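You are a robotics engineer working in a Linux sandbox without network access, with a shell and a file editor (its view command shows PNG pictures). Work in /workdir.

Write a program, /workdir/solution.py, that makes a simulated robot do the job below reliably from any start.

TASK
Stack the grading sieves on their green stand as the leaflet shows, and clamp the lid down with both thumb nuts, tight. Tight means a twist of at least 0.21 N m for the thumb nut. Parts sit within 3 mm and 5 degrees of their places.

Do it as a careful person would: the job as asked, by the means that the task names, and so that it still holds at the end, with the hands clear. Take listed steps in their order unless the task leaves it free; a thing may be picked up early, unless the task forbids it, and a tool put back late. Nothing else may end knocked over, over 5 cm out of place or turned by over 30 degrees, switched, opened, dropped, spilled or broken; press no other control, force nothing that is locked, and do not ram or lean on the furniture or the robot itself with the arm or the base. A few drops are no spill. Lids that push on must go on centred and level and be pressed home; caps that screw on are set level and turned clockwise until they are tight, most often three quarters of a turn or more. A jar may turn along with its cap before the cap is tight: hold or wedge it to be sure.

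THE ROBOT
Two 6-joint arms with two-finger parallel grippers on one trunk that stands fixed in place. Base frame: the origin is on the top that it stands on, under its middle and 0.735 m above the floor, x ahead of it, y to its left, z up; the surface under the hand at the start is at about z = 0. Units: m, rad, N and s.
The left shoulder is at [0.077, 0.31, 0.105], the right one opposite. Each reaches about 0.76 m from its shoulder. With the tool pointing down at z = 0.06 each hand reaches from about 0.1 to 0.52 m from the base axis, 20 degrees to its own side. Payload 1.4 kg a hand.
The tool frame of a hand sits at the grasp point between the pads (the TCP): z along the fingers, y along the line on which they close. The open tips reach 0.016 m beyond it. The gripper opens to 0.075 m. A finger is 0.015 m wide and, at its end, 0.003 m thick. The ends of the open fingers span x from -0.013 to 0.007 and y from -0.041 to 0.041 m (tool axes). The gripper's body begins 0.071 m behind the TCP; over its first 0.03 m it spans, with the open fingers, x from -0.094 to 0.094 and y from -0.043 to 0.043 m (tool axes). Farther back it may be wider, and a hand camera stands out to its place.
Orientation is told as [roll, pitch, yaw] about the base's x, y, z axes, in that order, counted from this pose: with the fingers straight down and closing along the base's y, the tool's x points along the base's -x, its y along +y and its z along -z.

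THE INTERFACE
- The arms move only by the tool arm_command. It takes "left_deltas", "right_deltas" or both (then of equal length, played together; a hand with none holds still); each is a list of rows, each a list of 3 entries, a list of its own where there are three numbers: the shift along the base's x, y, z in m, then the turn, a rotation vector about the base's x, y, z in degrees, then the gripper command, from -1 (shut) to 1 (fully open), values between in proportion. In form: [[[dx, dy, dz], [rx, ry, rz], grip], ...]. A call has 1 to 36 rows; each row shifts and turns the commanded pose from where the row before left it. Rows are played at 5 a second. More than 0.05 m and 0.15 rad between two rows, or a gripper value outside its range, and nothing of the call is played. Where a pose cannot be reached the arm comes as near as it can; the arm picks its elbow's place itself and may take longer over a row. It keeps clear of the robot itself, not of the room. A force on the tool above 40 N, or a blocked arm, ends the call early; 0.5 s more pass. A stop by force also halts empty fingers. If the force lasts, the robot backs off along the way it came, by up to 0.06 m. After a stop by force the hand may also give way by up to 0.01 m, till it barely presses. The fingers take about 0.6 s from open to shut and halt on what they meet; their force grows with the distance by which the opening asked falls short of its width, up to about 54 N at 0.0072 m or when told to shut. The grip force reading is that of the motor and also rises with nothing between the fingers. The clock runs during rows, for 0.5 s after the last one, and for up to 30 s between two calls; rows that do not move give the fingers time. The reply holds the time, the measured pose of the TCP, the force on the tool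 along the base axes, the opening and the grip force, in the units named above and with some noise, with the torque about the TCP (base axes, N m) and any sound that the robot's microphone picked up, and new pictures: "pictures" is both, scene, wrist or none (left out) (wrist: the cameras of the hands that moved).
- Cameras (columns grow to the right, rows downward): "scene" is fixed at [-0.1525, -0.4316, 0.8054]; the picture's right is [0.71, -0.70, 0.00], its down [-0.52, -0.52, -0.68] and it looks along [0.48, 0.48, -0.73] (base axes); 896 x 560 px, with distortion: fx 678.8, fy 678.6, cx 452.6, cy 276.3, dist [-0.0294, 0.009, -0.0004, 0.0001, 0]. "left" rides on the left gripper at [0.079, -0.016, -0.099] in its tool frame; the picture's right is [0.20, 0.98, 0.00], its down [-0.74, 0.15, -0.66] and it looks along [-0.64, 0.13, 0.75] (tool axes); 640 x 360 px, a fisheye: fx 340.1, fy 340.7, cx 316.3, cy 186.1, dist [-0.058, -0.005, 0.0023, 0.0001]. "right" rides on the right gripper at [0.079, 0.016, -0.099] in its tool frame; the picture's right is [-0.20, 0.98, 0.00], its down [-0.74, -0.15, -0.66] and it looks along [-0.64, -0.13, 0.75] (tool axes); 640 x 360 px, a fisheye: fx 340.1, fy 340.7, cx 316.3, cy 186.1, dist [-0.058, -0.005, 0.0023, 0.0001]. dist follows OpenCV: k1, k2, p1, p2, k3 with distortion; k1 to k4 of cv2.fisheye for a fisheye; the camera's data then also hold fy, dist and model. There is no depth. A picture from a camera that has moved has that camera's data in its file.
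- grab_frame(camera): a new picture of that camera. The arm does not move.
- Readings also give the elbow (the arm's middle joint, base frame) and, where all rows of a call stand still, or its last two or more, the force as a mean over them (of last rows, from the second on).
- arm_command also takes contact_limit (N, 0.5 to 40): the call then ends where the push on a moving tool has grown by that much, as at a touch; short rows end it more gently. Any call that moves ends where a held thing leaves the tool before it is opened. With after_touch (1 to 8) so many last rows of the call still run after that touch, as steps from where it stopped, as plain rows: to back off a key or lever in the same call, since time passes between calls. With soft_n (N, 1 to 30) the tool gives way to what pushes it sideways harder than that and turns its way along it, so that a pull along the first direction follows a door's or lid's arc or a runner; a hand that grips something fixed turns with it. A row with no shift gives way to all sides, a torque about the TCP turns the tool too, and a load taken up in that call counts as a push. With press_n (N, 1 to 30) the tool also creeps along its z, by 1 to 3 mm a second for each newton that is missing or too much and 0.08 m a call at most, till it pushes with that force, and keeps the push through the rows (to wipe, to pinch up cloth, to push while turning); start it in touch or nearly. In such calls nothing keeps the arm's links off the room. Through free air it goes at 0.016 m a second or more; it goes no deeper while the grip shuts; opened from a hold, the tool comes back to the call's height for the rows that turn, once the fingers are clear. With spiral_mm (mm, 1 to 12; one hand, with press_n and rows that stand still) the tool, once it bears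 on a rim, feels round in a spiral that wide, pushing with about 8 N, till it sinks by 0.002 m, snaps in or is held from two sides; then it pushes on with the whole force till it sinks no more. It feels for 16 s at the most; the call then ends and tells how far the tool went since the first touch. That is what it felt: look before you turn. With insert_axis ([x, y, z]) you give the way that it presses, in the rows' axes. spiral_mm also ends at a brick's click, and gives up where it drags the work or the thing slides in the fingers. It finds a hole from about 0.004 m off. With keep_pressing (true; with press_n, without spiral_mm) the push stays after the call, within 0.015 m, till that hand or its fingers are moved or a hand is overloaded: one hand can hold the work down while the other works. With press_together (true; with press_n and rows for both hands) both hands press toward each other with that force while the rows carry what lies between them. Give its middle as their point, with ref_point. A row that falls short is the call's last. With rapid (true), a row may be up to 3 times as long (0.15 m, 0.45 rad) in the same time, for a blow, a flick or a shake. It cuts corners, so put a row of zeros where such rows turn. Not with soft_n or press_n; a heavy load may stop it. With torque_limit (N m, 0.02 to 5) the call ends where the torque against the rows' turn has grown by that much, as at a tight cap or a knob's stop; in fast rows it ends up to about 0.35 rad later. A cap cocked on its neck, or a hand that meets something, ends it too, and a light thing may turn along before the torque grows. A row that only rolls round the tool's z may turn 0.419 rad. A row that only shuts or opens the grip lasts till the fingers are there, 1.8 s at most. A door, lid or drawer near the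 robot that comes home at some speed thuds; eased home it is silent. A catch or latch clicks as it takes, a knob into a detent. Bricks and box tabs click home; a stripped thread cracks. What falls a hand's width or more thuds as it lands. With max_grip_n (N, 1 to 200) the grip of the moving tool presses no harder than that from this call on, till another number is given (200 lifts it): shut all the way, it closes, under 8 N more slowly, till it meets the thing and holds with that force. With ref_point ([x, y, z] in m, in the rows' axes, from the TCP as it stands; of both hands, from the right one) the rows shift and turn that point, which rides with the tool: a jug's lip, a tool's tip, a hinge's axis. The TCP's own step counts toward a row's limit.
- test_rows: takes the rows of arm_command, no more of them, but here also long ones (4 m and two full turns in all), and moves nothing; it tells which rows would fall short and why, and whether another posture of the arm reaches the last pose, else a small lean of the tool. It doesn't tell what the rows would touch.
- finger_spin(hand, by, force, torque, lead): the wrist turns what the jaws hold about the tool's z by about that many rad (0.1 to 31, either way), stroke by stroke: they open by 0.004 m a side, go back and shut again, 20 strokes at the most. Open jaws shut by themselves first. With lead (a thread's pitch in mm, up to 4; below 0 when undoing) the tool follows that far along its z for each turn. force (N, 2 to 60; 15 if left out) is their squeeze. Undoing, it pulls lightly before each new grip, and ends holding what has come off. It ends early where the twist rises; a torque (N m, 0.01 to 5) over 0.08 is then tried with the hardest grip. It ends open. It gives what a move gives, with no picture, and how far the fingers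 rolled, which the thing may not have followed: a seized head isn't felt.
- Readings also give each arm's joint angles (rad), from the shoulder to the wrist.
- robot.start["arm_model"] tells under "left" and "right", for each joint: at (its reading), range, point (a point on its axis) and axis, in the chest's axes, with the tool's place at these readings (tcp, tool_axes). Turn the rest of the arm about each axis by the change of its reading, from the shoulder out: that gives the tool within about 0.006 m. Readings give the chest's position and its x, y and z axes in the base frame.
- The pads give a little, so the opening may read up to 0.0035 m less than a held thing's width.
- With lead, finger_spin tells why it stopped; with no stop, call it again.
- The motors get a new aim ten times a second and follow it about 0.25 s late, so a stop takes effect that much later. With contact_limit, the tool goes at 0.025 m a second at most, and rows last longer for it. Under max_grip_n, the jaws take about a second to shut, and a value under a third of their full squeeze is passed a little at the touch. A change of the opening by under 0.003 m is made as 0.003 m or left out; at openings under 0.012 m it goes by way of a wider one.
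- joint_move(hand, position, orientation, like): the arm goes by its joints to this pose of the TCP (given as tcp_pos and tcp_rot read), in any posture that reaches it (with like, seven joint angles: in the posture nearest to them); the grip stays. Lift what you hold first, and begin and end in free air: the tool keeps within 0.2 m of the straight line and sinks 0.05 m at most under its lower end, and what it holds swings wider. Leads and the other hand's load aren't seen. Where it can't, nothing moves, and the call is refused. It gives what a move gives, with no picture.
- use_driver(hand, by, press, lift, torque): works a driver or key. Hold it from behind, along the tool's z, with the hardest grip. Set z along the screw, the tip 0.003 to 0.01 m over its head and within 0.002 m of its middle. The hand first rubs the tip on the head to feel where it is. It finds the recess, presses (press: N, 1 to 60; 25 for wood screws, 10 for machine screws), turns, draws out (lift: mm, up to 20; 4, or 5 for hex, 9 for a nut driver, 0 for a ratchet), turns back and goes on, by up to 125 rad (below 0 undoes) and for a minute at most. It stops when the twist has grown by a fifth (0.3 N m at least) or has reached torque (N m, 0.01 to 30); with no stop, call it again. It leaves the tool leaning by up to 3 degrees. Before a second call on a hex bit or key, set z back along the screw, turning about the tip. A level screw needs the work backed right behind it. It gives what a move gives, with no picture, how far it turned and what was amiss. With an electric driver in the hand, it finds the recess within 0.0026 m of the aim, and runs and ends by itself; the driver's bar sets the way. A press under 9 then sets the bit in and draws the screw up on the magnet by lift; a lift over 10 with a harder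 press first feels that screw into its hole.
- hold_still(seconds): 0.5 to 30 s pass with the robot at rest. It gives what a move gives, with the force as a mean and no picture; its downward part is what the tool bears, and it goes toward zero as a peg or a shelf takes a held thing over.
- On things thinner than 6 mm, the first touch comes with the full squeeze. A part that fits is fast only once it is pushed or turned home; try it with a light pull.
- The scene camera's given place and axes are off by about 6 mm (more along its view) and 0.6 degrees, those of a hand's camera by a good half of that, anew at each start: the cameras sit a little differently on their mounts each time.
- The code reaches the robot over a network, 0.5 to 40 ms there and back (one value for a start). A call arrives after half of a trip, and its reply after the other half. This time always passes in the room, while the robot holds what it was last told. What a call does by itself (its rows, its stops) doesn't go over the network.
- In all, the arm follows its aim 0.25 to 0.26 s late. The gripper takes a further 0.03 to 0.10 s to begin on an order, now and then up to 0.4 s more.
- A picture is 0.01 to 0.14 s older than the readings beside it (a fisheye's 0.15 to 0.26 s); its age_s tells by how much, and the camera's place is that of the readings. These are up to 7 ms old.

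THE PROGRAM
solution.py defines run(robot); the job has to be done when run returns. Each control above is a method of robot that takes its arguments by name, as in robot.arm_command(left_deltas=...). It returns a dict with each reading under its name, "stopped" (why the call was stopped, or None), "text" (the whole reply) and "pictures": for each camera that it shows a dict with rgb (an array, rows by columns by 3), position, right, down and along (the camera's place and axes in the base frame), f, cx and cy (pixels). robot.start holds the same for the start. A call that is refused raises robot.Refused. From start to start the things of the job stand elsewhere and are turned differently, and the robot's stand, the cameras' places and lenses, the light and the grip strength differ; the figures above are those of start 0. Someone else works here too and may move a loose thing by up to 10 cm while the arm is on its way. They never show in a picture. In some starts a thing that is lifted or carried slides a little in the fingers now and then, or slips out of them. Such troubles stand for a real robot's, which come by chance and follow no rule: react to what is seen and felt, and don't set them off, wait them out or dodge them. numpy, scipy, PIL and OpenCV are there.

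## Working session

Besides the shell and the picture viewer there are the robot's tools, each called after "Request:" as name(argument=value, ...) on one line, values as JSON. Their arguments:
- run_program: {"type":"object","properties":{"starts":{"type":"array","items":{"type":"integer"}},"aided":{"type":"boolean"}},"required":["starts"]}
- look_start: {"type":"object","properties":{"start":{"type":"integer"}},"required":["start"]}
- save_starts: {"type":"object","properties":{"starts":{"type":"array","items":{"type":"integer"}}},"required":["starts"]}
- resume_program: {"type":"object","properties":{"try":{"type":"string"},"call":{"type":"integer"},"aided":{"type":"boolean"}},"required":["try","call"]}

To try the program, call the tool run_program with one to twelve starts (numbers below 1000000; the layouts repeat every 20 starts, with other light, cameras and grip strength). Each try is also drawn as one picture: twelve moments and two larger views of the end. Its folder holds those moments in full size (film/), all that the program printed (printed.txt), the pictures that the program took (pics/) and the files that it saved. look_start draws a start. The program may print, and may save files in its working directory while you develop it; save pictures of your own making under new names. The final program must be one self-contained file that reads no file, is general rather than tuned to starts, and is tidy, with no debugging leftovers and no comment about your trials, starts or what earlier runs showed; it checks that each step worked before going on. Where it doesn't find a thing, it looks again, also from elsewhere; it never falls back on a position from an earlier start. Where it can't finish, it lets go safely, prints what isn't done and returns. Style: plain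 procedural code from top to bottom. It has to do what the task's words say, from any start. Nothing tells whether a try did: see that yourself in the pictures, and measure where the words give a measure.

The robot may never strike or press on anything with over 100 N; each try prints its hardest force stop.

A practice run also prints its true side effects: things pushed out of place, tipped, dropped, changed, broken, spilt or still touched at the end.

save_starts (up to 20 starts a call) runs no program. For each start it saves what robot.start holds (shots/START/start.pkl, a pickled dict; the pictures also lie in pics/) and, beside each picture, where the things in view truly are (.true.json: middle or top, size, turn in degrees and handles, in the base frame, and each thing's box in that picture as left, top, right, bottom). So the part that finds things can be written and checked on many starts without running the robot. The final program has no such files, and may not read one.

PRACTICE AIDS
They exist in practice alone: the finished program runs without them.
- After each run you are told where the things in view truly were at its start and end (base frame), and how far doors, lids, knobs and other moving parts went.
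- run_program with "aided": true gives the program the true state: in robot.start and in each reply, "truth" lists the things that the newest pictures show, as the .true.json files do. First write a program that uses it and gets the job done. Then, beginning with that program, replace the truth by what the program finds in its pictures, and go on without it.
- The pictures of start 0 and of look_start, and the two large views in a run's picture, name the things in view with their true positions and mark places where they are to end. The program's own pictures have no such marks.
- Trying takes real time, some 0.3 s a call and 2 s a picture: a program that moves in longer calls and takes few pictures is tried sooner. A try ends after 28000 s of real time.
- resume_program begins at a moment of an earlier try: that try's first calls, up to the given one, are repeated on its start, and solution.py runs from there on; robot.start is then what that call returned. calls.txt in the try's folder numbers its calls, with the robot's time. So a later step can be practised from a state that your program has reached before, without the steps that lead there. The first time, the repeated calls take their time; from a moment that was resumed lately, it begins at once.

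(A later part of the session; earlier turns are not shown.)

```bash
cd /workdir/dev && cat p2_vision.py
```

```text
# ---------------------------------------------------------------- cameras

def camera(picture):
    """Lens, given pose and the features of a picture: log red/blue, log green/red and log brightness."""
    logs = np.log(cv2.GaussianBlur(picture["rgb"].astype(np.float32), (0, 0), 0.8) + 12)
    axes = np.array([picture["right"], picture["down"], picture["along"]], float).T
    return {"pose": (np.array(picture["position"], float), axes), "rgb": picture["rgb"],
            "f": np.array([picture["f"], picture.get("fy", picture["f"])]), "c": np.array([picture["cx"], picture["cy"]]),
            "dist": np.array(picture.get("dist", np.zeros(5)), float), "fisheye": picture.get("model") == "fisheye",
            "features": np.dstack([logs[..., 0] - logs[..., 2], logs[..., 1] - logs[..., 0], logs.mean(2)])}


def stretch(cam, t):
    k = cam["dist"]
    if cam["fisheye"]:
        return 1 + t * (k[0] + t * (k[1] + t * (k[2] + t * k[3])))
    return 1 + t * (k[0] + t * (k[1] + t * k[4]))


def project(cam, pose, P):
    X = (np.asarray(P, float) - pose[0]) @ pose[1]
    r = np.hypot(X[..., 0], X[..., 1]) + 1e-12
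    a = np.arctan2(r, X[..., 2])
    a = a if cam["fisheye"] else np.tan(np.minimum(a, 1.3))
    return X[..., :2] * (a * stretch(cam, np.minimum(a * a, 2.0)) / r)[..., None] * cam["f"] + cam["c"]


def rays(cam, pose, pixels):
    xy = (np.asarray(pixels, float) - cam["c"]) / cam["f"]
    a = r = np.linalg.norm(xy, axis=-1) + 1e-12
    for _ in range(8):
        a = r / stretch(cam, np.minimum(a * a, 2.0))
    a = a if cam["fisheye"] else np.arctan(a)
    return np.concatenate([xy * (np.sin(a) / r)[..., None], np.cos(a)[..., None]], -1) @ pose[1].T


def on_level(cam, pose, pixels, z):
    d = rays(cam, pose, pixels)
    return pose[0] + d * ((z - pose[0][2]) / np.minimum(d[..., 2], -1e-3))[..., None]


def sample(image, pixels, outside=0):
    g = np.asarray(pixels, np.float32)
    flat = g if g.ndim == 3 else g[None]
    values = cv2.remap(image, flat[..., 0], flat[..., 1], cv2.INTER_LINEAR, borderValue=(outside,) * 3)
    return values if g.ndim == 3 else values[0]


# ---------------------------------------------------------------- edge models
# An edge is an array with a row for each point: place (3), tangent (3), outward direction (3), the change of the
# features on going outward (3; zeros for any change), and the radius by which the edge is rounded (1).

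ANY, LIGHTER, DARKER = (0, 0, 0), (0, 0, 1), (0, 0, -1)
OFF_WOOD, OFF_GREEN, OFF_STEEL, OFF_BRASS = (-1, 0, 0), (0.3, -0.8, 0.1), (1, 0, 0), (-0.7, 0, 0.2)
OFF_BAND = {"fine": (0.7, -0.3, 0), "medium": (-0.6, 0, 0), "coarse": (-0.3, 0.6, 0)}


def edge(P, T, out, change, rounding=0.0):
    rows = np.empty((len(P), 13))
    rows[:, :3], rows[:, 3:6], rows[:, 6:9], rows[:, 9:12], rows[:, 12] = P, T, out, change, rounding
    return rows


def line_edge(a, b, n, out, change, rounding=0.0):
    a, b = np.asarray(a, float), np.asarray(b, float)
    return edge(a + (b - a) * ((np.arange(n) + 0.5) / n)[:, None], unit(b - a), out, change, rounding)


def ring_edge(pose, height, radius, n, change, arc=(0, np.pi), rounding=0.0, out=(1, 0)):
    """An arc, given by its middle and half its angle; out is the outward direction's radial and upward part."""
    a = arc[0] + arc[1] * ((2 * np.arange(n) + 1) / n - 1)
    c, s, (x, y, z) = np.cos(a)[:, None], np.sin(a)[:, None], pose[1].T
    radial = c * x + s * y
    return edge(pose[0] + z * height + (radius - rounding * out[0]) * radial, c * y - s * x, out[0] * radial + out[1] * z, change, rounding)


def in_sight(eye, pose, radius):
    """The arcs of a cylinder that face the eye and that face away from it."""
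    d = pose[1].T @ (eye - pose[0])
    a, half = np.arctan2(d[1], d[0]), np.arccos(min(radius / (np.hypot(d[0], d[1]) + 1e-9), 0.9))
    return (a, half - 0.12), (a + np.pi, np.pi - half)


def flank_edges(eye, pose, low, high, radius, n, change):
    """Both sides of a cylinder's outline."""
    z = pose[1][:, 2]
    out = unit(np.cross(z, pose[0] - eye))
    return np.vstack([line_edge(pose[0] + z * low, pose[0] + z * high, n, s * out, change, radius) for s in (1, -1)])


def slab_edges(eye, pose, half, low, high, spacing, change, rounding=0.0):
    """The outline of a flat box as seen from above."""
    edges = []
    for k in range(4):
        out, along = (pose[1] @ rz(k * np.pi / 2)).T[:2]
        middle = pose[0] + out * (half[k % 2] - rounding)
        middle = middle + pose[1][:, 2] * (low + rounding if (eye - middle) @ out > 0 else high - rounding)
        reach = along * (half[1 - k % 2] - 2 * rounding - 0.001)
        edges.append(line_edge(middle - reach, middle + reach, int(2 * half[1 - k % 2] / spacing + 0.37), out, change, rounding))
    return np.vstack(edges)


def finger_edges(gap):
    """The fingers' outlines in the tool's frame."""
    corners = np.array([[8.2, 1.7, 11], [8.2, 6.1, -13.8], [8.3, 21.1, -50], [-10.8, -1.0, 3.3], [-63.9, 2.4, -54.8]]) * 1e-3
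    edges = []
    for s in (1, -1):
        P = (corners + [0, gap / 2, 0]) * [1, s, 1]
        edges += [line_edge(P[0], P[1], 12, [0, s, 0], LIGHTER), line_edge(P[1], P[2], 24, [0, s, 0], LIGHTER),
                  line_edge(P[3], P[4], 24, [0, -s, 0], LIGHTER)]
    return np.vstack(edges)


def finger_mask(cam, mount, gap):
    """The pixels that the gripper covers."""
    mask = np.zeros(cam["rgb"].shape[:2], np.uint8)
    tip = [[8, 0, 16], [8, 3, 16], [0, 0, 16], [8, 6, -14], [8, 0, -14], [-26, 0, -14], [-24, 5, -14]]
    root = [[8, 6, -14], [8, 0, -14], [-26, 0, -14], [8, 22, -50], [8, 23, -64], [8, 2, -64], [-70, 2, -60], [-70, 23, -64]]
    hulls = [(np.array(h) * 1e-3 + [0, gap / 2, 0]) * [1, s, 1] for h in (tip, root) for s in (1, -1)]
    hulls.append(np.array([[0.008, y, z] for y in np.linspace(-0.05, 0.05, 5) for z in (-0.064, -0.085)]))
    for P in hulls:
        cv2.fillConvexPoly(mask, cv2.convexHull(np.round(project(cam, mount, P)).astype(np.int32)), 1)
    return np.maximum(cv2.dilate(mask, np.ones((7, 7))), lens_mask(cam))


def lens_mask(cam):
    """The dark corners of a fisheye picture."""
    v, u = np.indices(cam["rgb"].shape[:2])
    return (cam["fisheye"] & (np.hypot(u - cam["c"][0], v - cam["c"][1]) > 0.97 * cam["f"][0])).astype(np.uint8)


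def hidden(eye, P, solids):
    """Which points lie behind one of the solids: (pose, a cylinder's radius or a box's half sizes, low, high)."""
    behind = np.zeros(len(P), bool)
    end = 1 - 0.002 / np.linalg.norm(P - eye, axis=1)
    for pose, size, low, high in solids:
        e, d = (eye - pose[0]) @ pose[1], (P - eye) @ pose[1] + 1e-12
        if np.isscalar(size):
            a, b = (d[:, :2] ** 2).sum(1), d[:, :2] @ e[:2]
            root = np.sqrt(np.maximum(b * b - a * (e[:2] @ e[:2] - size ** 2), 0))
            spans = [((-b - root) / a, (-b + root) / a)]
        else:
            spans = [((-size[i] - e[i]) / d[:, i], (size[i] - e[i]) / d[:, i]) for i in (0, 1)]
        spans = np.sort(spans + [((low - e[2]) / d[:, 2], (high - e[2]) / d[:, 2])], axis=1)
        behind |= np.maximum(spans[:, 0].max(0), 0) < np.minimum(spans[:, 1].min(0), end)
    return behind


# ---------------------------------------------------------------- fitting models to a picture

def edge_places(eye, rows):
    across = unit(np.cross(rows[:, 3:6], rows[:, :3] - eye))
    return rows[:, :3] + across * (rows[:, 12] * np.sign((across * rows[:, 6:9]).sum(1)))[:, None]


def thinned(pixels):
    """Picks points so that they lie some pixels apart."""
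    run = np.cumsum(np.linalg.norm(np.diff(pixels, axis=0, prepend=pixels[:1]), axis=1)) // 2.5
    return np.diff(run, prepend=-1) > 0


def edge_peaks(cam, mask, pixels, normals, change, reach):
    """Across each model point: the offsets searched, how much each looks like its edge, and the exact offsets."""
    steps = np.arange(-reach - 1, reach + 1.01, 0.5)
    grid = pixels[:, None] + steps[None, :, None] * normals[:, None]
    along = (normals[:, ::-1] * [1, -1])[:, None]
    profile = sum(sample(cam["features"], grid + a * along) for a in (-1.3, 0, 1.3)) / 3
    slope = profile[:, 4:] - profile[:, :-4]
    steps, grid = steps[2:-2], grid[:, 2:-2]
    strength = np.where(change.any(1)[:, None], (slope * change[:, None]).sum(2), np.linalg.norm(slope * [1, 1, 0.7], axis=2))
    before, here, after = strength[:, :-2], strength[:, 1:-1], strength[:, 2:]
    found = (here > before) & (here >= after) & (here > 0.04) & (sample(mask, grid, 1)[:, 1:-1] == 0)
    exact = steps[1:-1] + np.where(found, 0.25 * (before - after) / np.minimum(before - 2 * here + after, -1e-9), 0)
    return steps[1:-1], found * np.minimum(here / 0.14, 1), exact


def coarse_search(steps, peaks, J, offset, cov, precision, reach):
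    """The step of the parameters that puts most model points on edges, by random search that narrows down."""
    best, rows = np.zeros(J.shape[1]), np.arange(len(J))
    for blur in np.geomspace(max(reach / 6, 1.5), 1.2, 6):
        near = gaussian_filter1d(maximum_filter1d(peaks, int(2 * blur) | 1, axis=1), 1.4 * blur, axis=1)
        near[:, [0, -1]] = 0
        X = chance.multivariate_normal(best, cov, 1200)
        X[0] = best
        index = np.clip(np.round((X @ J.T - steps[0]) * 2).astype(int), 0, len(steps) - 1)
        score = near[rows, index].sum(1) - (((X + offset) @ precision) * (X + offset)).sum(1)
        top = X[np.argsort(-score)[:40]]
        best, cov = top[:12].mean(0), 1.3 * np.cov(top.T).reshape(cov.shape)
    return best


def fit_edges(cam, model, mean, cov, mask, start=None, spread=None):
    """Finds x for which model(x) = (camera pose, {name: edge}, solids) lies on the picture's edges.

    mean and cov tell what is known beforehand; the search begins at start and covers spread.
    Returns x, its covariance, the picture's own evidence (normal equations about x), and for each name the
    number of points in view and the share of them that lie on an edge.
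    """
    x, precision = np.array(mean if start is None else start, float), np.linalg.inv(cov)
    spread = cov if spread is None else spread
    size = np.array(mask.shape[::-1])
    mask = cv2.copyMakeBorder(mask[3:-3, 3:-3], 3, 3, 3, 3, cv2.BORDER_CONSTANT, value=1)

    def pixels_at(x):
        pose, edges, _ = model(x)
        return project(cam, pose, edge_places(pose[0], np.vstack(list(edges.values()))))

    for share in (1.0, 0.1, 0.0, 0.0):
        pose, edges, solids = model(x)
        rows = np.vstack(list(edges.values()))
        names = np.concatenate([[name] * len(e) for name, e in edges.items()])
        P = edge_places(pose[0], rows)
        u = project(cam, pose, P)
        normals = unit(project(cam, pose, P + 1e-4 * rows[:, 3:6]) - u)[:, ::-1] * [1, -1]
        normals *= np.sign(((project(cam, pose, P + 1e-4 * rows[:, 6:9]) - u) * normals).sum(1))[:, None]
        J = np.stack([((pixels_at(x + 1e-6 * e) - u) * normals).sum(1) / 1e-6 for e in np.eye(len(x))], 1)
        keep = (u > 2).all(1) & (u < size - 3).all(1) & ((P - pose[0]) @ pose[1][:, 2] > 0) & (np.abs(J).max(1) < 3e4)
        keep &= ~hidden(pose[0], P, solids) & thinned(u)
        if share == 0:
            keep &= sample(mask, u, 1) == 0
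        if keep.sum() < 8:
            return {"x": x, "cov": cov, "A": 0 * cov, "b": 0 * x, "quality": 0.0, "seen": {name: (0, 0.0) for name in edges}}
        u, normals, J, rows, names = u[keep], normals[keep], J[keep], rows[keep], names[keep]
        reach = int(np.clip(3 * np.percentile(np.sqrt(share * ((J @ spread) * J).sum(1)), 90), 5, 70))
        steps, peaks, exact = edge_peaks(cam, mask, u, normals, rows[:, 9:12], reach)
        step = coarse_search(steps, peaks, J, x - mean, share * spread, precision, reach) if reach > 5 else 0 * x
        for width in (2.5, 2, 1.5, 1.2, 1, 1):
            misses = exact - (J @ step)[:, None]
            pick = np.arange(len(u)), (peaks * np.exp(-0.5 * (misses / (1.3 * width)) ** 2)).argmax(1)
            miss = misses[pick]
            weight = 0.7 * peaks[pick] / (1 + (miss / width) ** 2) ** 2
            A, b = (J * weight[:, None]).T @ J, (J * weight[:, None]).T @ miss
            last = np.linalg.solve(A + precision, b - precision @ (x + step - mean))
            step = step + last
        x = x + step
    hit = (peaks[pick] > 0) & (np.abs(miss) < 1.5)
    seen = {name: (int((names == name).sum()), float(hit[names == name].sum() / max((names == name).sum(), 1))) for name in edges}
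    quality = float((peaks[pick] * np.exp(-0.5 * miss ** 2)).mean())
    return {"x": x, "cov": np.linalg.inv(A + precision), "A": A, "b": b - A @ last, "quality": quality, "seen": seen}


def agreement(fit, names):
    """The number of these edges' points that were confirmed, and their share of those in view."""
    hits = sum(fit["seen"][name][0] * fit["seen"][name][1] for name in names)
    return hits, hits / max(sum(fit["seen"][name][0] for name in names), 1)


def best_fit(names, *arguments, start, spread):
    """Fits as fit_edges does, and searches again more widely while the named edges agree badly."""
    fits = []
    for scale in (1, 0.4, 3, 6):
        fits.append(fit_edges(*arguments, start=start, spread=spread * scale))
        if agreement(fits[-1], names)[1] > 0.75:
            break
    return max(fits, key=lambda fit: agreement(fit, names)[0])


def find_mount(hand, cam):
    """The camera's pose in the tool's frame, from where it sees the open fingers."""
    s = SIDE[hand]
    along, right = unit(np.array([-0.6428, s * 0.1334, 0.7543])), np.array([s * 0.2032, 0.9791, 0])
    right = unit(right - along * (right @ along))
    drawn = np.array([0.079, -s * 0.0165, -0.0987]), np.array([right, np.cross(along, right), along]).T
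    edges = {"fingers": finger_edges(opening(hand))}
    fit = fit_edges(cam, lambda x: (nudged(drawn, x), edges, []), np.zeros(6), np.diag([0.0035 ** 2] * 3 + [0.004 ** 2] * 3), lens_mask(cam))
    return nudged(drawn, fit["x"]), fit["seen"]["fingers"][1]


# ---------------------------------------------------------------- models of the things
# A thing's pose has its origin in the middle of its foot; world["things"] holds those that are not in a hand.

def rod_foot(k, stand=None):
    stand = stand or world["stand"]
    return stand[0] + stand[1][:, 1] * ROD_OFFSET * k


def board_edges(eye, pose):
    return slab_edges(eye, pose, BOARD_HALF, 0, BOARD_TOP, 0.01, OFF_WOOD)


def leaflet_edges(eye, pose):
    corners = [pose[0] + pose[1] @ [LEAFLET_LEAN * up, LEAFLET_HALF * side, LEAFLET_TOP * up] for up, side in ((0, 1), (0, -1), (1, -1), (1, 1))]
    return np.vstack([line_edge(a, b, 30, unit(a + b - corners[0] - corners[2]), DARKER) for a, b in zip(corners, corners[1:] + corners[:1])])


def stand_edges(eye, pose):
    edges = {"plate": slab_edges(eye, pose, PLATE_HALF, PLATE_LOW, PLATE_TOP, 0.005, OFF_GREEN, PLATE_ROUND)}
    near, far = in_sight(eye, pose, SEAT_OUTER)
    edges["seat"] = np.vstack([ring_edge(pose, SEAT_TOP, SEAT_OUTER, 20, DARKER, near),
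                               ring_edge(pose, SEAT_TOP, SEAT_INNER, 20, LIGHTER, (far[0], 1.1))])
    rods = [(rod_foot(k, pose), pose[1]) for k in (1, -1)]
    edges["rods"] = np.vstack([flank_edges(eye, rod, 0.04, 0.165, ROD_RADIUS, 20, ANY) for rod in rods])
    edges["tips"] = np.vstack([flank_edges(eye, rod, 0.165, ROD_TOP - 0.002, THREAD_RADIUS, 12, ANY) for rod in rods])
    return edges


def sieve_edges(eye, name, pose):
    near, far = in_sight(eye, pose, RIM_RADIUS)
    band = OFF_BAND.get(name, ANY)
    edges = [flank_edges(eye, pose, BAND_LOW, BAND_HIGH, RIM_RADIUS, 6, band)]
    if name in OFF_BAND:
        edges += [ring_edge(pose, z, RIM_RADIUS, 24, band, near, out=(0, s)) for z, s in ((BAND_LOW, -1), (BAND_HIGH, 1))]
    if name not in world["stack"][1:]:
        edges.append(ring_edge(pose, SHOULDER, RIM_RADIUS, 12 if name in OFF_BAND else 24, ANY, near))
    if name not in world["stack"][:-1]:
        edges += [ring_edge(pose, SIEVE_HEIGHT - BEAD, RIM_RADIUS, 44, ANY, far, BEAD),
                  ring_edge(pose, BEAD_LOW, RIM_RADIUS, 20, OFF_STEEL, near),
                  ring_edge(pose, SIEVE_HEIGHT - BEAD, MOUTH_RADIUS, 20, ANY, near, BEAD, (-1, 0))]
    return np.vstack(edges)


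def lid_edges(eye, pose):
    near, far = in_sight(eye, pose, RIM_RADIUS)
    holes = [ring_edge(shifted(pose, pose[1][:, 0] * ROD_OFFSET * k), BAR_TOP, HOLE_RADIUS, 14, ANY) for k in (1, -1)]
    discs = [ring_edge(pose, LID_DISC, DISC_RADIUS, 30, ANY, (k * np.pi / 2, 1.2)) for k in (1, -1)]
    bar = slab_edges(eye, pose, BAR_HALF, BAR_TOP, BAR_TOP, 0.003, ANY)
    facing = ((eye - bar[:, :3]) * bar[:, 6:9]).sum(1) > 0
    beyond = np.abs((bar[:, :3] - pose[0]) @ pose[1][:, 0]) > RIM_RADIUS
    lower = bar[beyond] - np.r_[pose[1][:, 2] * (BAR_TOP - BAR_LOW), np.zeros(10)]
    far = in_sight(eye, pose, KNOB_RADIUS)[1]
    return np.vstack(holes + discs + [bar[facing | beyond], lower[facing[beyond]],
                                      ring_edge(pose, KNOB_TOP - KNOB_ROUND, KNOB_RADIUS, 12, LIGHTER, far, KNOB_ROUND),
                                      flank_edges(eye, pose, KNOB_TOP - 0.014, KNOB_TOP - 0.002, KNOB_RADIUS, 4, LIGHTER)])


def drum_edges(eye, pose, low, high, radius, n, change):
    """The outline of a cylinder: the arc of its lower end, that of its upper end, and its flanks."""
    arcs = in_sight(eye, pose, radius)
    level = pose[1][:, 2] @ (eye - pose[0])
    return [ring_edge(pose, low, radius, n, change, arcs[int(level < low)]), ring_edge(pose, high, radius, n, change, arcs[int(level > high)]),
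            flank_edges(eye, pose, low, high, radius, n // 6, change)]


def nut_edges(eye, pose):
    from_above = pose[1][:, 2] @ (eye - pose[0]) > NUT_HEIGHT / 2
    hub = drum_edges(eye, pose, 0, HUB_HEIGHT, HUB_RADIUS, 14, OFF_BRASS)
    return np.vstack(drum_edges(eye, pose, HUB_HEIGHT, NUT_HEIGHT, NUT_RADIUS, 24, OFF_BRASS) + hub[:1]
                     + [ring_edge(pose, NUT_HEIGHT if from_above else 0, BORE_RADIUS, 10, ANY)])


def edges_of(eye, name, pose):
    if name == "stand":
        return stand_edges(eye, pose)
    if name in ROUND_PARTS:
        return {name: sieve_edges(eye, name, pose)}
    return {name: {"board": board_edges, "leaflet": leaflet_edges, "lid": lid_edges}.get(name, nut_edges)(eye, pose)}


def solids_of(name, pose):
    """Cylinders and boxes that a thing fills."""
    if name in ("board", "leaflet"):
        return []
    if name == "stand":
        return [(pose, np.subtract(PLATE_HALF, 0.002), PLATE_LOW, PLATE_TOP - 0.002)]
    if name in ROUND_PARTS:
        return [(pose, RIM_RADIUS - 0.003, SHOULDER, SIEVE_HEIGHT - 0.004)]
    if name == "lid":
        return [(pose, RIM_RADIUS - 0.001, 0.008, LID_DISC - 0.001), (pose, np.subtract(BAR_HALF, 0.0005), BAR_LOW + 0.0005, BAR_TOP - 0.0005),
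                (pose, KNOB_RADIUS - 0.001, BAR_TOP + 0.004, KNOB_TOP - 0.001)]
    return [(pose, NUT_RADIUS - 0.0006, HUB_HEIGHT + 0.0004, NUT_HEIGHT - 0.0004), (pose, HUB_RADIUS - 0.0006, 0.0004, HUB_HEIGHT)]


def nudged_thing(name, pose, x):
    """A thing's pose nudged about the height at which it is gripped."""
    height = (SIEVE_HEIGHT if name in ORDER else KNOB_TOP - 0.01 if name == "lid" else 0.012) * UP
    return compose(nudged(compose(pose, (height, np.eye(3))), x), (-height, np.eye(3)))


def look(hand, free=None, picture=None):
    """Takes a wrist picture and learns the hand's true pose from it.

    free gives things, lying or held, whose poses are found too: {name: six spreads of shift and turn}.
    Returns the fit; its "poses" are those things' poses. The caller decides whether to believe them.
    """
    cam = camera(picture or still_picture(hand))
    free, mount, read, held = free or {}, state["mount"][hand], read_pose(hand), state["held"][hand]
    state["looks"] += 1
    error, error_cov = hand_error(hand, read)
    loose = np.ravel(list(free.values()))
    fixed = [name for name in ["board", "stand"] + world["stack"] if name not in free]

    def poses_at(x):
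        tool = nudged(read, x)
        poses = {"board": world["board"], "stand": world["stand"], **world["things"]}
        if held:
            poses[held[0]] = compose(tool, held[1])
        if len(x) > 6:
            nudges = np.zeros(len(loose))
            nudges[loose > 0] = x[6:]
            poses.update({name: nudged_thing(name, poses[name], nudge) for name, nudge in zip(free, nudges.reshape(-1, 6))})
        return compose(tool, mount), poses

    def model(x):
        eye, poses = poses_at(x)
        drawn = fixed + [name for name in free if len(x) > 6 or name in ["board", "stand"] + world["stack"]]
        return (eye, {part: rows for name in drawn for part, rows in edges_of(eye[0], name, poses[name]).items()},
                [solid for name, pose in poses.items() for solid in solids_of(name, pose)])

    marks = ["board", "plate", "seat", "rods"] + world["stack"]
    mask = finger_mask(cam, mount, opening(hand))
    fit = best_fit(marks, cam, model, error, error_cov, mask, start=error, spread=2 * error_cov)
    extra = np.diag(loose[loose > 0] ** 2)
    if free:
        rest = np.zeros(len(extra))
        start, near = (fit["x"], fit["cov"]) if agreement(fit, marks)[1] > 0.5 else (error, error_cov)
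        fit = best_fit(free, cam, model, np.r_[error, rest], block_diag(error_cov, extra), mask,
                       start=np.r_[start, rest], spread=block_diag(near, extra))
    fit["eye"], fit["poses"] = poses_at(fit["x"])
    fit.update(cam=cam, mask=mask, tool=nudged(read, fit["x"]), model=model)
    fit["located"] = any(hits > 20 and share > 0.55 for hits, share in (agreement(fit, marks), agreement(fit, fit["seen"])))
    if fit["located"]:
        A, b, extra = fit["A"], fit["b"], np.linalg.inv(extra)
        gain = A[:6, 6:] @ np.linalg.inv(A[6:, 6:] + extra)
        values, vectors = np.linalg.eigh(A[:6, :6] - gain @ A[6:, :6])
        roots = np.sqrt(np.maximum(values, 1e-3))
        L = (vectors * roots).T
        pull = b[:6] - gain @ (b[6:] - extra @ fit["x"][6:])
        note_error(hand, error_basis(hand, read), L, L @ fit["x"][:6] + vectors.T @ pull / roots)
    return fit
```

```bash
cd /workdir/dev && cat p3_motion.py
```

```text
# ---------------------------------------------------------------- clearance

def hand_balls(hand, gap, held):
    """Balls (x, y, z, radius in the tool's frame) that fill the gripper, its camera and what it holds."""
    finger = np.array([[4, 2, 12, 3], [2, 3, 4, 5], [-6, 2, 2, 4], [2, 4, -8, 6], [-14, 3, -9, 5], [0, 7, -22, 8], [-13, 6, -22, 8],
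                       [-27, 4, -22, 7], [-2, 11, -38, 10], [-20, 10, -38, 10], [-40, 7, -38, 9], [-4, 13, -55, 12],
                       [-29, 13, -55, 12], [-54, 12, -54, 13], [-74, 12, -63, 14], [-85, 12, -74, 13]]) * 1e-3
    finger = finger + [0, gap / 2, 0, 0]
    side = -SIDE[hand]
    body = [[x, y, -76, 13] for x in (-82, -56, -30, -4) for y in (-32, -11, 11, 32)]
    body += [[-44, 0, z, 32] for z in (-105, -135, -166)] + [[-80, 0, -105, 20]]
    body += [[86, 17 * side, -107, 20], [62, 13 * side, -112, 10], [42, 10 * side, -116, 10], [22, 7 * side, -120, 10], [2, 4 * side, -124, 10]]
    balls = [finger, finger * [1, -1, 1, 1], np.array(body) * 1e-3]
    if held:
        own = thing_balls(held[0])
        balls.append(np.c_[held[1][0] + own[:, :3] @ held[1][1].T, own[:, 3]])
    return np.vstack(balls)


def thing_balls(name):
    a = np.linspace(0, 2 * np.pi, 20, endpoint=False)
    ring = np.c_[np.cos(a), np.sin(a), 0 * a, 0 * a]
    if name in ORDER:
        return np.vstack([ring * (RIM_RADIUS - 0.008) + [0, 0, z, 0.008] for z in (0.008, 0.021, 0.034)])
    if name == "lid":
        bar = [[x * k, 0, 0.014, 0.011] for x in (0.058, 0.073) for k in (1, -1)]
        return np.vstack([ring * (RIM_RADIUS - 0.006) + [0, 0, 0.006, 0.006], bar, [[0, 0, 0.029, 0.014]]])
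    return ring[::2] * 0.008 + [0, 0, 0.01, 0.008]


def arm_balls(hand, q):
    points, axes, _ = arm_chain(hand, q)
    forearm = np.linspace(points[2] + 0.03 * UP, points[3], 6)
    upper = np.linspace(points[1], points[2], 6)
    motor = points[4] + np.outer([0.01, 0.05], axes[4])
    return np.c_[np.vstack([forearm, upper, motor]), [0.045] * 12 + [0.038] * 2]


def body_gap(hand, q):
    """How far the gripper is from coming too near to the arm's own foot and upper arm."""
    if q[2] < 1.9:
        return 0.1
    points, _, pose = arm_chain(hand, q)
    body = np.c_[np.vstack([points[0] + np.outer([0.03, 0.11], UP), np.linspace(points[1], points[2], 9)[1:6]]), [0.08, 0.064] + [0.036] * 5]
    own = placed(state["gripper"][hand], pose)
    return (np.linalg.norm(own[:, None, :3] - body[:, :3], axis=2) - own[:, None, 3] - body[:, 3]).min()


def arm_room(hand, pose):
    """How much room the arm has at a read pose, in rad or the like: to its joints' ends, its full stretch and its own body."""
    q = joints_for(hand, pose)
    room = min((q - Q_LOW).min(), (Q_HIGH - q).min(), 0.55 * (q[2] - 0.24) ** 2 - 0.03)
    return room if room < 0 else min(room, 0.06 + 9 * body_gap(hand, q))


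def cylinder_gap(P, centre, radius, top):
    side, above = np.hypot(P[:, 0] - centre[0], P[:, 1] - centre[1]) - radius, P[:, 2] - top
    return np.hypot(np.maximum(side, 0), np.maximum(above, 0)) + np.minimum(np.maximum(side, above), 0)


def box_gap(P, pose, half, top):
    local = (P - pose[0]) @ pose[1]
    d = np.c_[np.abs(local[:, :2]) - half, local[:, 2] - top]
    return np.linalg.norm(np.maximum(d, 0), axis=1) + np.minimum(d.max(1), 0)


def leaflet_gap(P):
    slope = ry(np.arctan2(LEAFLET_LEAN, LEAFLET_TOP))
    return box_gap(P, compose(world["leaflet"], (slope[:, 0] * 0.1, slope)), (0.1, LEAFLET_HALF), np.hypot(LEAFLET_LEAN, LEAFLET_TOP))


def gaps(balls, skip=()):
    """How far each ball is from the nearest thing in the room, leaving out those named."""
    P = balls[:, :3]
    found = [P[:, 2], np.hypot(P[:, 0], P[:, 1]) - 0.07, leaflet_gap(P), box_gap(P, world["board"], BOARD_HALF, BOARD_TOP),
             box_gap(P, world["stand"], PLATE_HALF, SEAT_TOP)]
    found += [cylinder_gap(P, rod_foot(k), ROD_RADIUS, ROD_TOP) for k in (1, -1) if k not in skip]
    for name, pose in world["things"].items():
        if name in skip:
            continue
        if name in ORDER:
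            found.append(cylinder_gap(P, pose[0], RIM_RADIUS, pose[0][2] + SIEVE_HEIGHT))
        elif name == "lid":
            found += [cylinder_gap(P, pose[0], RIM_RADIUS, pose[0][2] + LID_DISC), box_gap(P, pose, BAR_HALF, BAR_TOP),
                      cylinder_gap(P, pose[0], KNOB_RADIUS, pose[0][2] + KNOB_TOP)]
        else:
            found.append(np.linalg.norm(P - pose[0] - pose[1][:, 2] * 0.011, axis=1) - 0.016)
    return np.min(found, 0) - balls[:, 3]


def placed(balls, pose):
    return np.c_[pose[0] + balls[:, :3] @ pose[1].T, balls[:, 3]]


def clearance(hand, poses, gap, held=None):
    """For each true pose of the tool, how far the arm and its load stay from everything, also from things not yet found."""
    own = hand_balls(hand, gap, held)
    balls = np.array([np.vstack([placed(own, pose), arm_balls(hand, joints_for(hand, pose))]) for pose in poses])
    room = gaps(balls.reshape(-1, 4)).reshape(len(poses), -1).min(1)
    room = np.minimum(room, (balls[:, :len(own), 2] - own[:, 3]).min(1) - 0.04)
    other = "right" if hand == "left" else "left"
    pose = read_pose(other)
    rest = np.vstack([placed(hand_balls(other, 0.075, state["held"][other])[10::4], pose), arm_balls(other, joints_for(other, pose))])
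    apart = np.linalg.norm(balls[:, ::3, None, :3] - rest[:, :3], axis=3) - balls[:, ::3, None, 3] - rest[:, 3]
    return np.minimum(room, apart.min((1, 2)) - 0.02)


# ---------------------------------------------------------------- moving

def call(name, **arguments):
    try:
        reply = getattr(state["robot"], name)(**arguments)
    except state["robot"].Refused as refusal:
        raise Mishap(f"the robot refused {name}: {refusal}") from None
    state["reading"].update({key: value for key, value in reply.items() if key.startswith(("left_", "right_"))})
    return reply


def come_to_rest(hand):
    for _ in range(6):
        before = read_pose(hand)
        call("hold_still", seconds=0.5)
        moved = difference(read_pose(hand), before)
        if np.linalg.norm(moved[:3]) < 0.0006 and np.linalg.norm(moved[3:]) < 0.003:
            return


def still_picture(hand):
    """A wrist picture that fits the readings, although it is older than they are."""
    come_to_rest(hand)
    return call("grab_frame", camera=hand)["pictures"][hand]


def play(hand, steps, rest=0, rapid=False):
    """Sends rows, then so many still rows. A step is a read pose to go to, or a gap for the fingers."""
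    rows = []
    for step in list(steps) + [None] * rest:
        pose = step if isinstance(step, tuple) else state["aim"][hand]
        if np.isscalar(step):
            state["grip"][hand] = float(np.clip(step / 0.0375 - 1, -1, 1))
        move = difference(pose, state["aim"][hand])
        parts = int(max(np.linalg.norm(move[:3]) / 0.045, np.linalg.norm(move[3:]) / (0.42 if rapid else 0.14))) + 1
        rows += [[(move[:3] / parts).tolist(), np.degrees(move[3:] / parts).tolist(), state["grip"][hand]]] * parts
        state["aim"][hand] = pose
    for i in range(0, len(rows), 36):
        reply = call("arm_command", **{hand + "_deltas": rows[i:i + 36]}, rapid=rapid)
        if reply["stopped"] or "out of reach" in reply["text"]:
            miss, state["aim"][hand] = difference(state["aim"][hand], read_pose(hand)), read_pose(hand)
            if reply["stopped"] or i + 36 < len(rows) or np.linalg.norm(miss[:3]) > 0.02:
                raise Mishap(f"the {hand} arm did not get there ({reply['stopped'] or 'out of reach'})")


def eased(n):
    """So many shares of a way, closer together at its ends."""
    t = np.arange(1, n + 1) / n
    return t - 0.4 * np.sin(2 * np.pi * t) / (2 * np.pi)


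def straight(a, b, step=0.012, turn=0.07):
    d = difference(b, a)
    n = int(max(np.linalg.norm(d[:3]) / step, np.linalg.norm(d[3:]) / turn)) + 1
    return [nudged(a, d * (i + 1) / n) for i in range(n)]


def slide(hand, pose, step=0.012):
    """Moves in a straight line to a true pose."""
    play(hand, straight(state["aim"][hand], as_read(hand, pose), step))


def settle(hand, pose, within=0.0008, tries=5):
    """Corrects what friction leaves of the way to a true pose. Returns the distance that remains."""
    goal = as_read(hand, pose)
    for i in range(tries + 1):
        miss = difference(goal, read_pose(hand))
        if i == tries or (np.linalg.norm(miss[:3]) < within and np.linalg.norm(miss[3:]) < 8 * within):
            return np.linalg.norm(miss[:3])
        aim = nudged(state["aim"][hand], 0.8 * miss)
        lead = difference(aim, goal)
        lead *= min(1, 0.012 / (np.linalg.norm(lead[:3]) + 1e-9), 0.05 / (np.linalg.norm(lead[3:]) + 1e-9))
        play(hand, [nudged(goal, lead)], rest=1)


def joint_path(hand, corners, step=0.03, turn=0.11):
    """Read poses along straight lines in joint space, slower at the corners."""
    poses = []
    for a, b in zip(corners, corners[1:]):
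        fine = [tool_pose(hand, a + (b - a) * t) for t in np.linspace(0, 1, 5)]
        moves = np.array([difference(p, q) for p, q in zip(fine, fine[1:])])
        n = int(4.8 * max(np.linalg.norm(moves[:, :3], axis=1).max() / step, np.linalg.norm(moves[:, 3:], axis=1).max() / turn)) + 1
        poses += [tool_pose(hand, a + (b - a) * s) for s in eased(n)]
    return poses


def find_route(hand, start, goal, gap):
    """Corners of a way in joint space that keeps clear of everything, or None."""
    held = state["held"][hand]
    ends = [tool_pose(hand, q) for q in (start, goal)]
    errors = [hand_error(hand, pose)[0] for pose in ends]
    error = np.mean([np.r_[e[:3], pose[1].T @ e[3:]] for e, pose in zip(errors, ends)], 0)

    def room(qs):
        poses = [tool_pose(hand, q) for q in qs]
        found = clearance(hand, [(p + error[:3], R @ rot(error[3:])) for p, R in poses], gap, held)
        return poses, np.minimum(found, [body_gap(hand, q) + 0.016 for q in qs])

    end_room = room([start, goal])[1]

    def passable(a, b):
        n = int(np.abs((b - a) * [1, 1, 1, 0.6, 0.5, 0.4]).sum() / 0.04) + 2
        poses, found = room([a + (b - a) * t for t in np.linspace(0, 1, n)])
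        wanted = np.min([[0.022] * n] + [[r - 0.003 + 0.15 * np.linalg.norm(p - end[0]) for p, _ in poses] for r, end in zip(end_room, ends)], 0)
        return (found >= wanted).all()

    if passable(start, goal):
        return [start, goal]
    reached = [[[start]], [[goal]]]
    for i in range(500):
        mine, theirs = reached[i % 2], reached[1 - i % 2]
        way = mine[0] if i < 60 or chance.random() < 0.4 else mine[chance.integers(len(mine))]
        q = way[-1] + (theirs[0][0] - way[-1]) * chance.random() * chance.choice([0, 0.5, 1])
        q = q + chance.normal(size=6) * [0.1, 0.1, 0.1, 0.15, 0.08, 0.15] + np.array([0, -0.45, 0, 0.1, 0, 0]) * chance.random()
        q[2] -= 0.4 * chance.random()
        q = np.clip(q, Q_LOW + 0.03, Q_HIGH - 0.03)
        if room([q])[1][0] < 0.022 or not passable(way[-1], q):
            continue
        mine.append(way + [q])
        for other in [theirs[0]] + sorted(theirs[1:], key=lambda w: np.abs(w[-1] - q).sum())[:2]:
            if passable(q, other[-1]):
                route = mine[-1] + other[::-1]
                return route[::-1] if i % 2 else route
    return None


def travel(hand, pose, gap=None):
    """Goes round all obstacles to a true pose."""
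    start = np.clip(joints_for(hand, state["aim"][hand]), Q_LOW, Q_HIGH)
    goal = np.clip(joints_for(hand, as_read(hand, pose)), Q_LOW + 0.005, Q_HIGH - 0.005)
    route = arm_room(hand, as_read(hand, pose)) > -0.05 and find_route(hand, start, goal, max(opening(hand), gap or 0))
    if not route:
        raise Mishap(f"the {hand} arm has no free way to {np.round(pose[0], 3)}")
    play(hand, [gap] * (gap is not None) + joint_path(hand, route))


def parking_joints(hand):
    return np.array([0.9 * SIDE[hand], -0.45, 1.75, 1.3, 0, 0])


def park(hand):
    """Takes an arm out of the other's way."""
    if np.abs(joints_for(hand, state["aim"][hand]) - parking_joints(hand)).max() > 0.2:
        travel(hand, tool_pose(hand, parking_joints(hand)))


def rise(hand):
    """Lifts the hand straight up over all things and parks it, for which nothing needs to be known."""
    p, R = state["aim"][hand]
    across = rz(np.radians(bearing(hand, p)))[:, 1]
    heights = np.linspace(p[2], max(p[2], 0.26), 7)
    play(hand, [(at_height(p, z), rot(-across * 4.4 * max(z - max(p[2], 0.13), 0)) @ R) for z in heights])
    play(hand, joint_path(hand, [joints_for(hand, state["aim"][hand]), parking_joints(hand)]))


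def begin(robot):
    state.update(robot=robot, reading=dict(robot.start), looks=0, errors={hand: [] for hand in SIDE}, solved={},
                 held={hand: None for hand in SIDE}, grip={hand: 1.0 for hand in SIDE}, mount={},
                 offset={hand: (np.zeros(3), np.eye(3)) for hand in SIDE}, hints={}, sweeps={}, mishaps=0)
    state.update(aim={hand: read_pose(hand) for hand in SIDE}, gripper={hand: hand_balls(hand, 0.075, None) for hand in SIDE})
    world.clear()
    world.update(things={}, stack=[], rods={})
```

```bash
cd /workdir/dev && cat p4_survey.py
```

```text
# ---------------------------------------------------------------- finding things in a picture
# A view is a picture whose camera pose is known: {"cam", "eye", "mask"}.

CELL = 0.002
TABLE = np.dstack(np.mgrid[0.0:0.8:CELL, -0.7:0.8:CELL])
BAND_COLOURS = {"pan": (-0.15, 0.05), "fine": (-1.0, 0.4), "medium": (0.7, -0.08), "coarse": (0.6, -0.65)}


def from_above(view, z):
    """The picture's features as a map of the level at height z, and where that map is valid."""
    pixels = project(view["cam"], view["eye"], np.dstack([TABLE, np.full(TABLE.shape[:2], z)]))
    return sample(view["cam"]["features"], pixels), sample(view["mask"], pixels, 1) == 0


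def around(reach):
    """Offsets of the cells of a map filter, as complex numbers."""
    steps = np.arange(-int(reach / CELL), int(reach / CELL) + 1) * CELL
    return steps[:, None] + 1j * steps[None, :]


def mean_over(image, shape):
    return cv2.filter2D(image.astype(np.float32), -1, (shape / np.abs(shape).sum()).astype(np.float32))


def best_cells(score, least, count, apart):
    cells = np.argwhere((score > least) & (score == maximum_filter(score, int(2 * apart / CELL))))
    return sorted(map(tuple, cells), key=lambda cell: -score[cell])[:count]


def fixture_at(xy, yaw):
    stand = np.array([xy[0], xy[1], 0.0]), rz(yaw)
    return {"stand": stand, "board": shifted(stand, -STAND_AHEAD * stand[1][:, 0])}


def find_fixture(cam):
    """Finds the board with the green stand in a scene picture, and with it the camera's exact pose."""
    view = {"cam": cam, "eye": cam["pose"], "mask": lens_mask(cam)}
    features, valid = from_above(view, PLATE_TOP - 0.004)
    wooden = np.where(valid, features @ OFF_GREEN, 0)
    scores, yaws = [], np.radians(np.arange(-80, 91, 10))
    for yaw in yaws:
        local = around(0.14) * np.exp(-1j * yaw)
        beyond = np.array([s * local.real - PLATE_HALF[0] for s in (1, -1)] + [s * local.imag - PLATE_HALF[1] for s in (1, -1)])
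        margins = [mean_over(wooden, (np.abs(side - 0.016) < 0.01) & (side == beyond.max(0))) for side in beyond]
        scores.append(np.sort(margins, 0)[:2].mean(0) - mean_over(wooden, beyond.max(0) < -0.004))
    cov, fits = np.diag([0.005 ** 2] * 3 + [0.008 ** 2] * 3 + [0.008 ** 2] * 2 + [0.06 ** 2]), []

    def model(x):
        eye, poses = nudged(cam["pose"], x), fixture_at(x[6:8], x[8])
        return eye, {**stand_edges(eye[0], poses["stand"]), "board": board_edges(eye[0], poses["board"])}, solids_of("stand", poses["stand"])

    for cell in best_cells(np.max(scores, 0), 0.1, 3, 0.06):
        mean = np.r_[np.zeros(6), TABLE[cell], yaws[np.argmax([score[cell] for score in scores])]]
        fits += [fit_edges(cam, model, mean, cov, view["mask"], spread=cov * scale) for scale in (1, 2)]
    fit = max(fits, key=lambda fit: agreement(fit, fit["seen"])[0], default=None)
    if not fit or agreement(fit, ["plate", "seat"])[1] < 0.55 or agreement(fit, ["board"])[1] < 0.3:
        return False
    world.update(fixture_at(fit["x"][6:8], fit["x"][8]))
    state["scene"] = nudged(cam["pose"], fit["x"])
    return True


def scene_view(picture):
    cam = camera(picture)
    return {"cam": cam, "eye": state["scene"], "mask": lens_mask(cam)}


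def fit_thing(view, name, pose, spreads):
    """Fits one thing to a view. Returns how well it agrees (0 to 1), the points in view, and its pose."""
    loose = np.flatnonzero(spreads)
    others = [solid for other, at in {"stand": world["stand"], **world["things"]}.items() if other != name for solid in solids_of(other, at)]

    def pose_at(x):
        return nudged_thing(name, pose, np.eye(6)[:, loose] @ x)

    def model(x):
        return view["eye"], edges_of(view["eye"][0], name, pose_at(x)), solids_of(name, pose_at(x)) + others

    fit = fit_edges(view["cam"], model, np.zeros(len(loose)), np.diag(np.square(spreads)[loose]), view["mask"])
    return fit["quality"], fit["seen"][name][0], pose_at(fit["x"])


def find_leaflet(view):
    """Finds the leaflet, which stands behind the board."""
    fits = [fit_thing(view, "leaflet", compose(world["board"], (np.array([BOARD_HALF[0] + 0.03, y, 0]), np.eye(3))), [0.012, 0.015, 0, 0, 0, 0.03])
            for y in np.arange(-0.33, 0.34, 0.03)]
    world["leaflet"] = max(fits, key=lambda fit: fit[0] * fit[1])[2]


def ground_at(p):
    """The height of the surface under a point."""
    if box_gap(at_height(p, 0)[None], world["stand"], PLATE_HALF, 1)[0] < 0:
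        return PLATE_TOP
    return BOARD_TOP * (box_gap(at_height(p, 0)[None], world["board"], BOARD_HALF, 1)[0] < 0)


def vacant(p, radius):
    """Whether a thing of this radius could lie here beside those that are known."""
    beside = [np.linalg.norm((middle_of(pose) - p)[:2]) - (NUT_RADIUS + 0.004 if name in NUTS else RIM_RADIUS)
              for name, pose in world["things"].items() if name not in world["rods"].values()]
    return min(beside + [leaflet_gap(at_height(p, 0.005)[None])[0]]) > radius - 0.01


def wood_colour(view):
    P = world["board"][0] + np.c_[chance.uniform(-1, 1, (600, 2)) * BOARD_HALF, np.full(600, BOARD_TOP)] @ world["board"][1].T
    pixels = project(view["cam"], view["eye"], P)
    found = sample(view["cam"]["features"], pixels)[sample(view["mask"], pixels, 1) == 0]
    wooden = found[(found[:, 0] > 0.2) & (found[:, 1] > -0.4)]
    return np.median(wooden, 0) if len(wooden) > 20 else np.array([0.45, -0.15, 4.6])


def band_name(view, pose):
    """Which of the round parts this is, by the colour of its side; None if the view does not show that clearly."""
    arc = in_sight(view["eye"][0], pose, RIM_RADIUS)[0][0], 0.9
    heights = np.linspace(BAND_LOW + 0.003, BAND_HIGH - 0.003, 5)
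    pixels = np.array([project(view["cam"], view["eye"], ring_edge(pose, z, RIM_RADIUS, 21, ANY, arc)[:, :3]) for z in heights])
    visible = (sample(view["mask"], pixels, 1) == 0).all(0)
    if visible.sum() < 8 or np.linalg.norm(pixels[0] - pixels[-1], axis=1).mean() < 3.5:
        return None
    colours = (sample(view["cam"]["features"], pixels)[:, visible] - wood_colour(view))[..., :2].reshape(-1, 1, 2)
    votes = np.bincount(np.linalg.norm(colours - [BAND_COLOURS[name] for name in ORDER], axis=2).argmin(1), minlength=4) / len(colours)
    if votes[0] > 0.85:
        return "pan"
    return ORDER[1 + votes[1:].argmax()] if votes[1:].max() > 0.45 else None


def ring_places(view, height, radius):
    """Where a ring of this radius lies at this height above the board, the likeliest place first."""
    features, valid = from_above(view, BOARD_TOP + height)
    slope = np.gradient(features, axis=0) + 1j * np.gradient(features, axis=1)
    grain = (slope ** 2).sum(2)
    grain *= cv2.erode(valid.astype(np.uint8), np.ones((3, 3))) / (np.abs(grain) + 0.04 ** 2)
    offsets = around(radius + 0.01)
    ring = np.exp(-0.5 * ((np.abs(offsets) - radius) / 0.002) ** 2) * unit(offsets[..., None])[..., 0] ** 2
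    score = (mean_over(grain.real, ring.real) + mean_over(grain.imag, ring.imag)) * 2 / np.pi
    places = [TABLE[cell] for cell in best_cells(score, 0.15, 10, 0.02)]
    return [at_height(p, ground_at(p)) for p in places]


def find_sieves(view):
    for p in ring_places(view, SIEVE_HEIGHT - 0.001, RIM_RADIUS - 0.001):
        if vacant(p, RIM_RADIUS):
            pose = fit_thing(view, "round part", (p, np.eye(3)), [0.003, 0.003, 0, 0, 0, 0])[2]
            name = band_name(view, pose)
            if name and name not in world["things"]:
                quality, points, pose = fit_thing(view, name, pose, [0.002, 0.002, 0, 0, 0, 0])
                note("sieve", name, quality, points, pose)
                if quality > (0.6 if name == "pan" else 0.5) and points > 50:
                    world["things"][name] = pose


def find_lid(view):
    fits = [fit_thing(view, "lid", (p, rz(yaw)), [0.003, 0.003, 0, 0, 0, 0.15])
            for p in [p for p in ring_places(view, LID_DISC, DISC_RADIUS) if vacant(p, RIM_RADIUS)][:3] for yaw in np.arange(0, 3.1, 0.35)]
    quality, points, pose = max((fit for fit in fits if fit[1] > 40), key=lambda fit: fit[0], default=(0, 0, None))
    note("lid", "lid", quality, points, pose)
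    if quality > 0.62:
        world["things"]["lid"] = pose


def middle_of(nut):
    return nut[0] + nut[1][:, 2] * NUT_MIDDLE


def resting_nut(middle, R, ground):
    """The pose of a nut with these axes that touches the ground and has the middle of its head over that point."""
    lowest = min(h * R[2, 2] - r * np.hypot(R[0, 2], R[1, 2]) for h, r in ((0, HUB_RADIUS), (HUB_HEIGHT, NUT_RADIUS), (NUT_HEIGHT, NUT_RADIUS)))
    return at_height(middle - R[:, 2] * NUT_MIDDLE, ground - lowest), R


def fit_nut(view, name, middle):
    """Tries all ways in which a nut can lie: on its hub, on its head, tipped over, and on its rim."""
    axes = [np.eye(3), rx(np.pi)] + [rz(yaw) @ ry(tilt) for tilt in (0.88, np.pi / 2) for yaw in np.arange(0, 6.2, np.pi / 5)]
    fits = [fit_thing(view, name, resting_nut(middle, R, ground_at(middle)), [0.003, 0.003, 0.001, 0.12, 0.12, 0]) for R in axes]
    return max(fits, key=lambda fit: fit[0] * (fit[1] > 15) + 0.04 * (fit is fits[0]))


def find_nuts(view):
    """Nuts are small spots that are yellower than all around them."""
    features, valid = from_above(view, 0.02)
    features = features - wood_colour(view)
    yellow = np.clip(features[..., 0] + features[..., 1] - np.abs(features[..., 1]), -0.05, 0.6) * valid
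    offsets = np.abs(around(0.05))
    score = mean_over(yellow, offsets < 0.012) - 2 * np.maximum(mean_over(yellow, np.abs(offsets - 0.04) < 0.01), 0)
    for cell in best_cells(score, 0.15, 8, 0.018):
        missing = [name for name in NUTS if name not in world["things"]]
        middle = at_height(TABLE[cell], 0.02)
        middle = on_level(view["cam"], view["eye"], project(view["cam"], view["eye"], middle), ground_at(middle) + NUT_MIDDLE)
        if missing and vacant(middle, NUT_RADIUS):
            name = min(missing, key=lambda name: np.linalg.norm(state["hints"].get(name, UP) - middle))
            quality, points, pose = fit_nut(view, name, middle)
            note("nut", (round(float(score[cell]), 2), round(tilt_of(pose[1]))), quality, points, pose)
            if quality > 0.55 and points > 15 and vacant(middle_of(pose), NUT_RADIUS):
                world["things"][name] = pose


def survey(view):
    """Adds the things that the view shows to those that are known. Nuts wait till the yellow sieve is told from them."""
    if any(name not in world["things"] for name in ORDER):
        find_sieves(view)
    if "lid" not in world["things"]:
        find_lid(view)
    if "medium" in world["things"] and any(name not in world["things"] for name in NUTS):
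        find_nuts(view)
```

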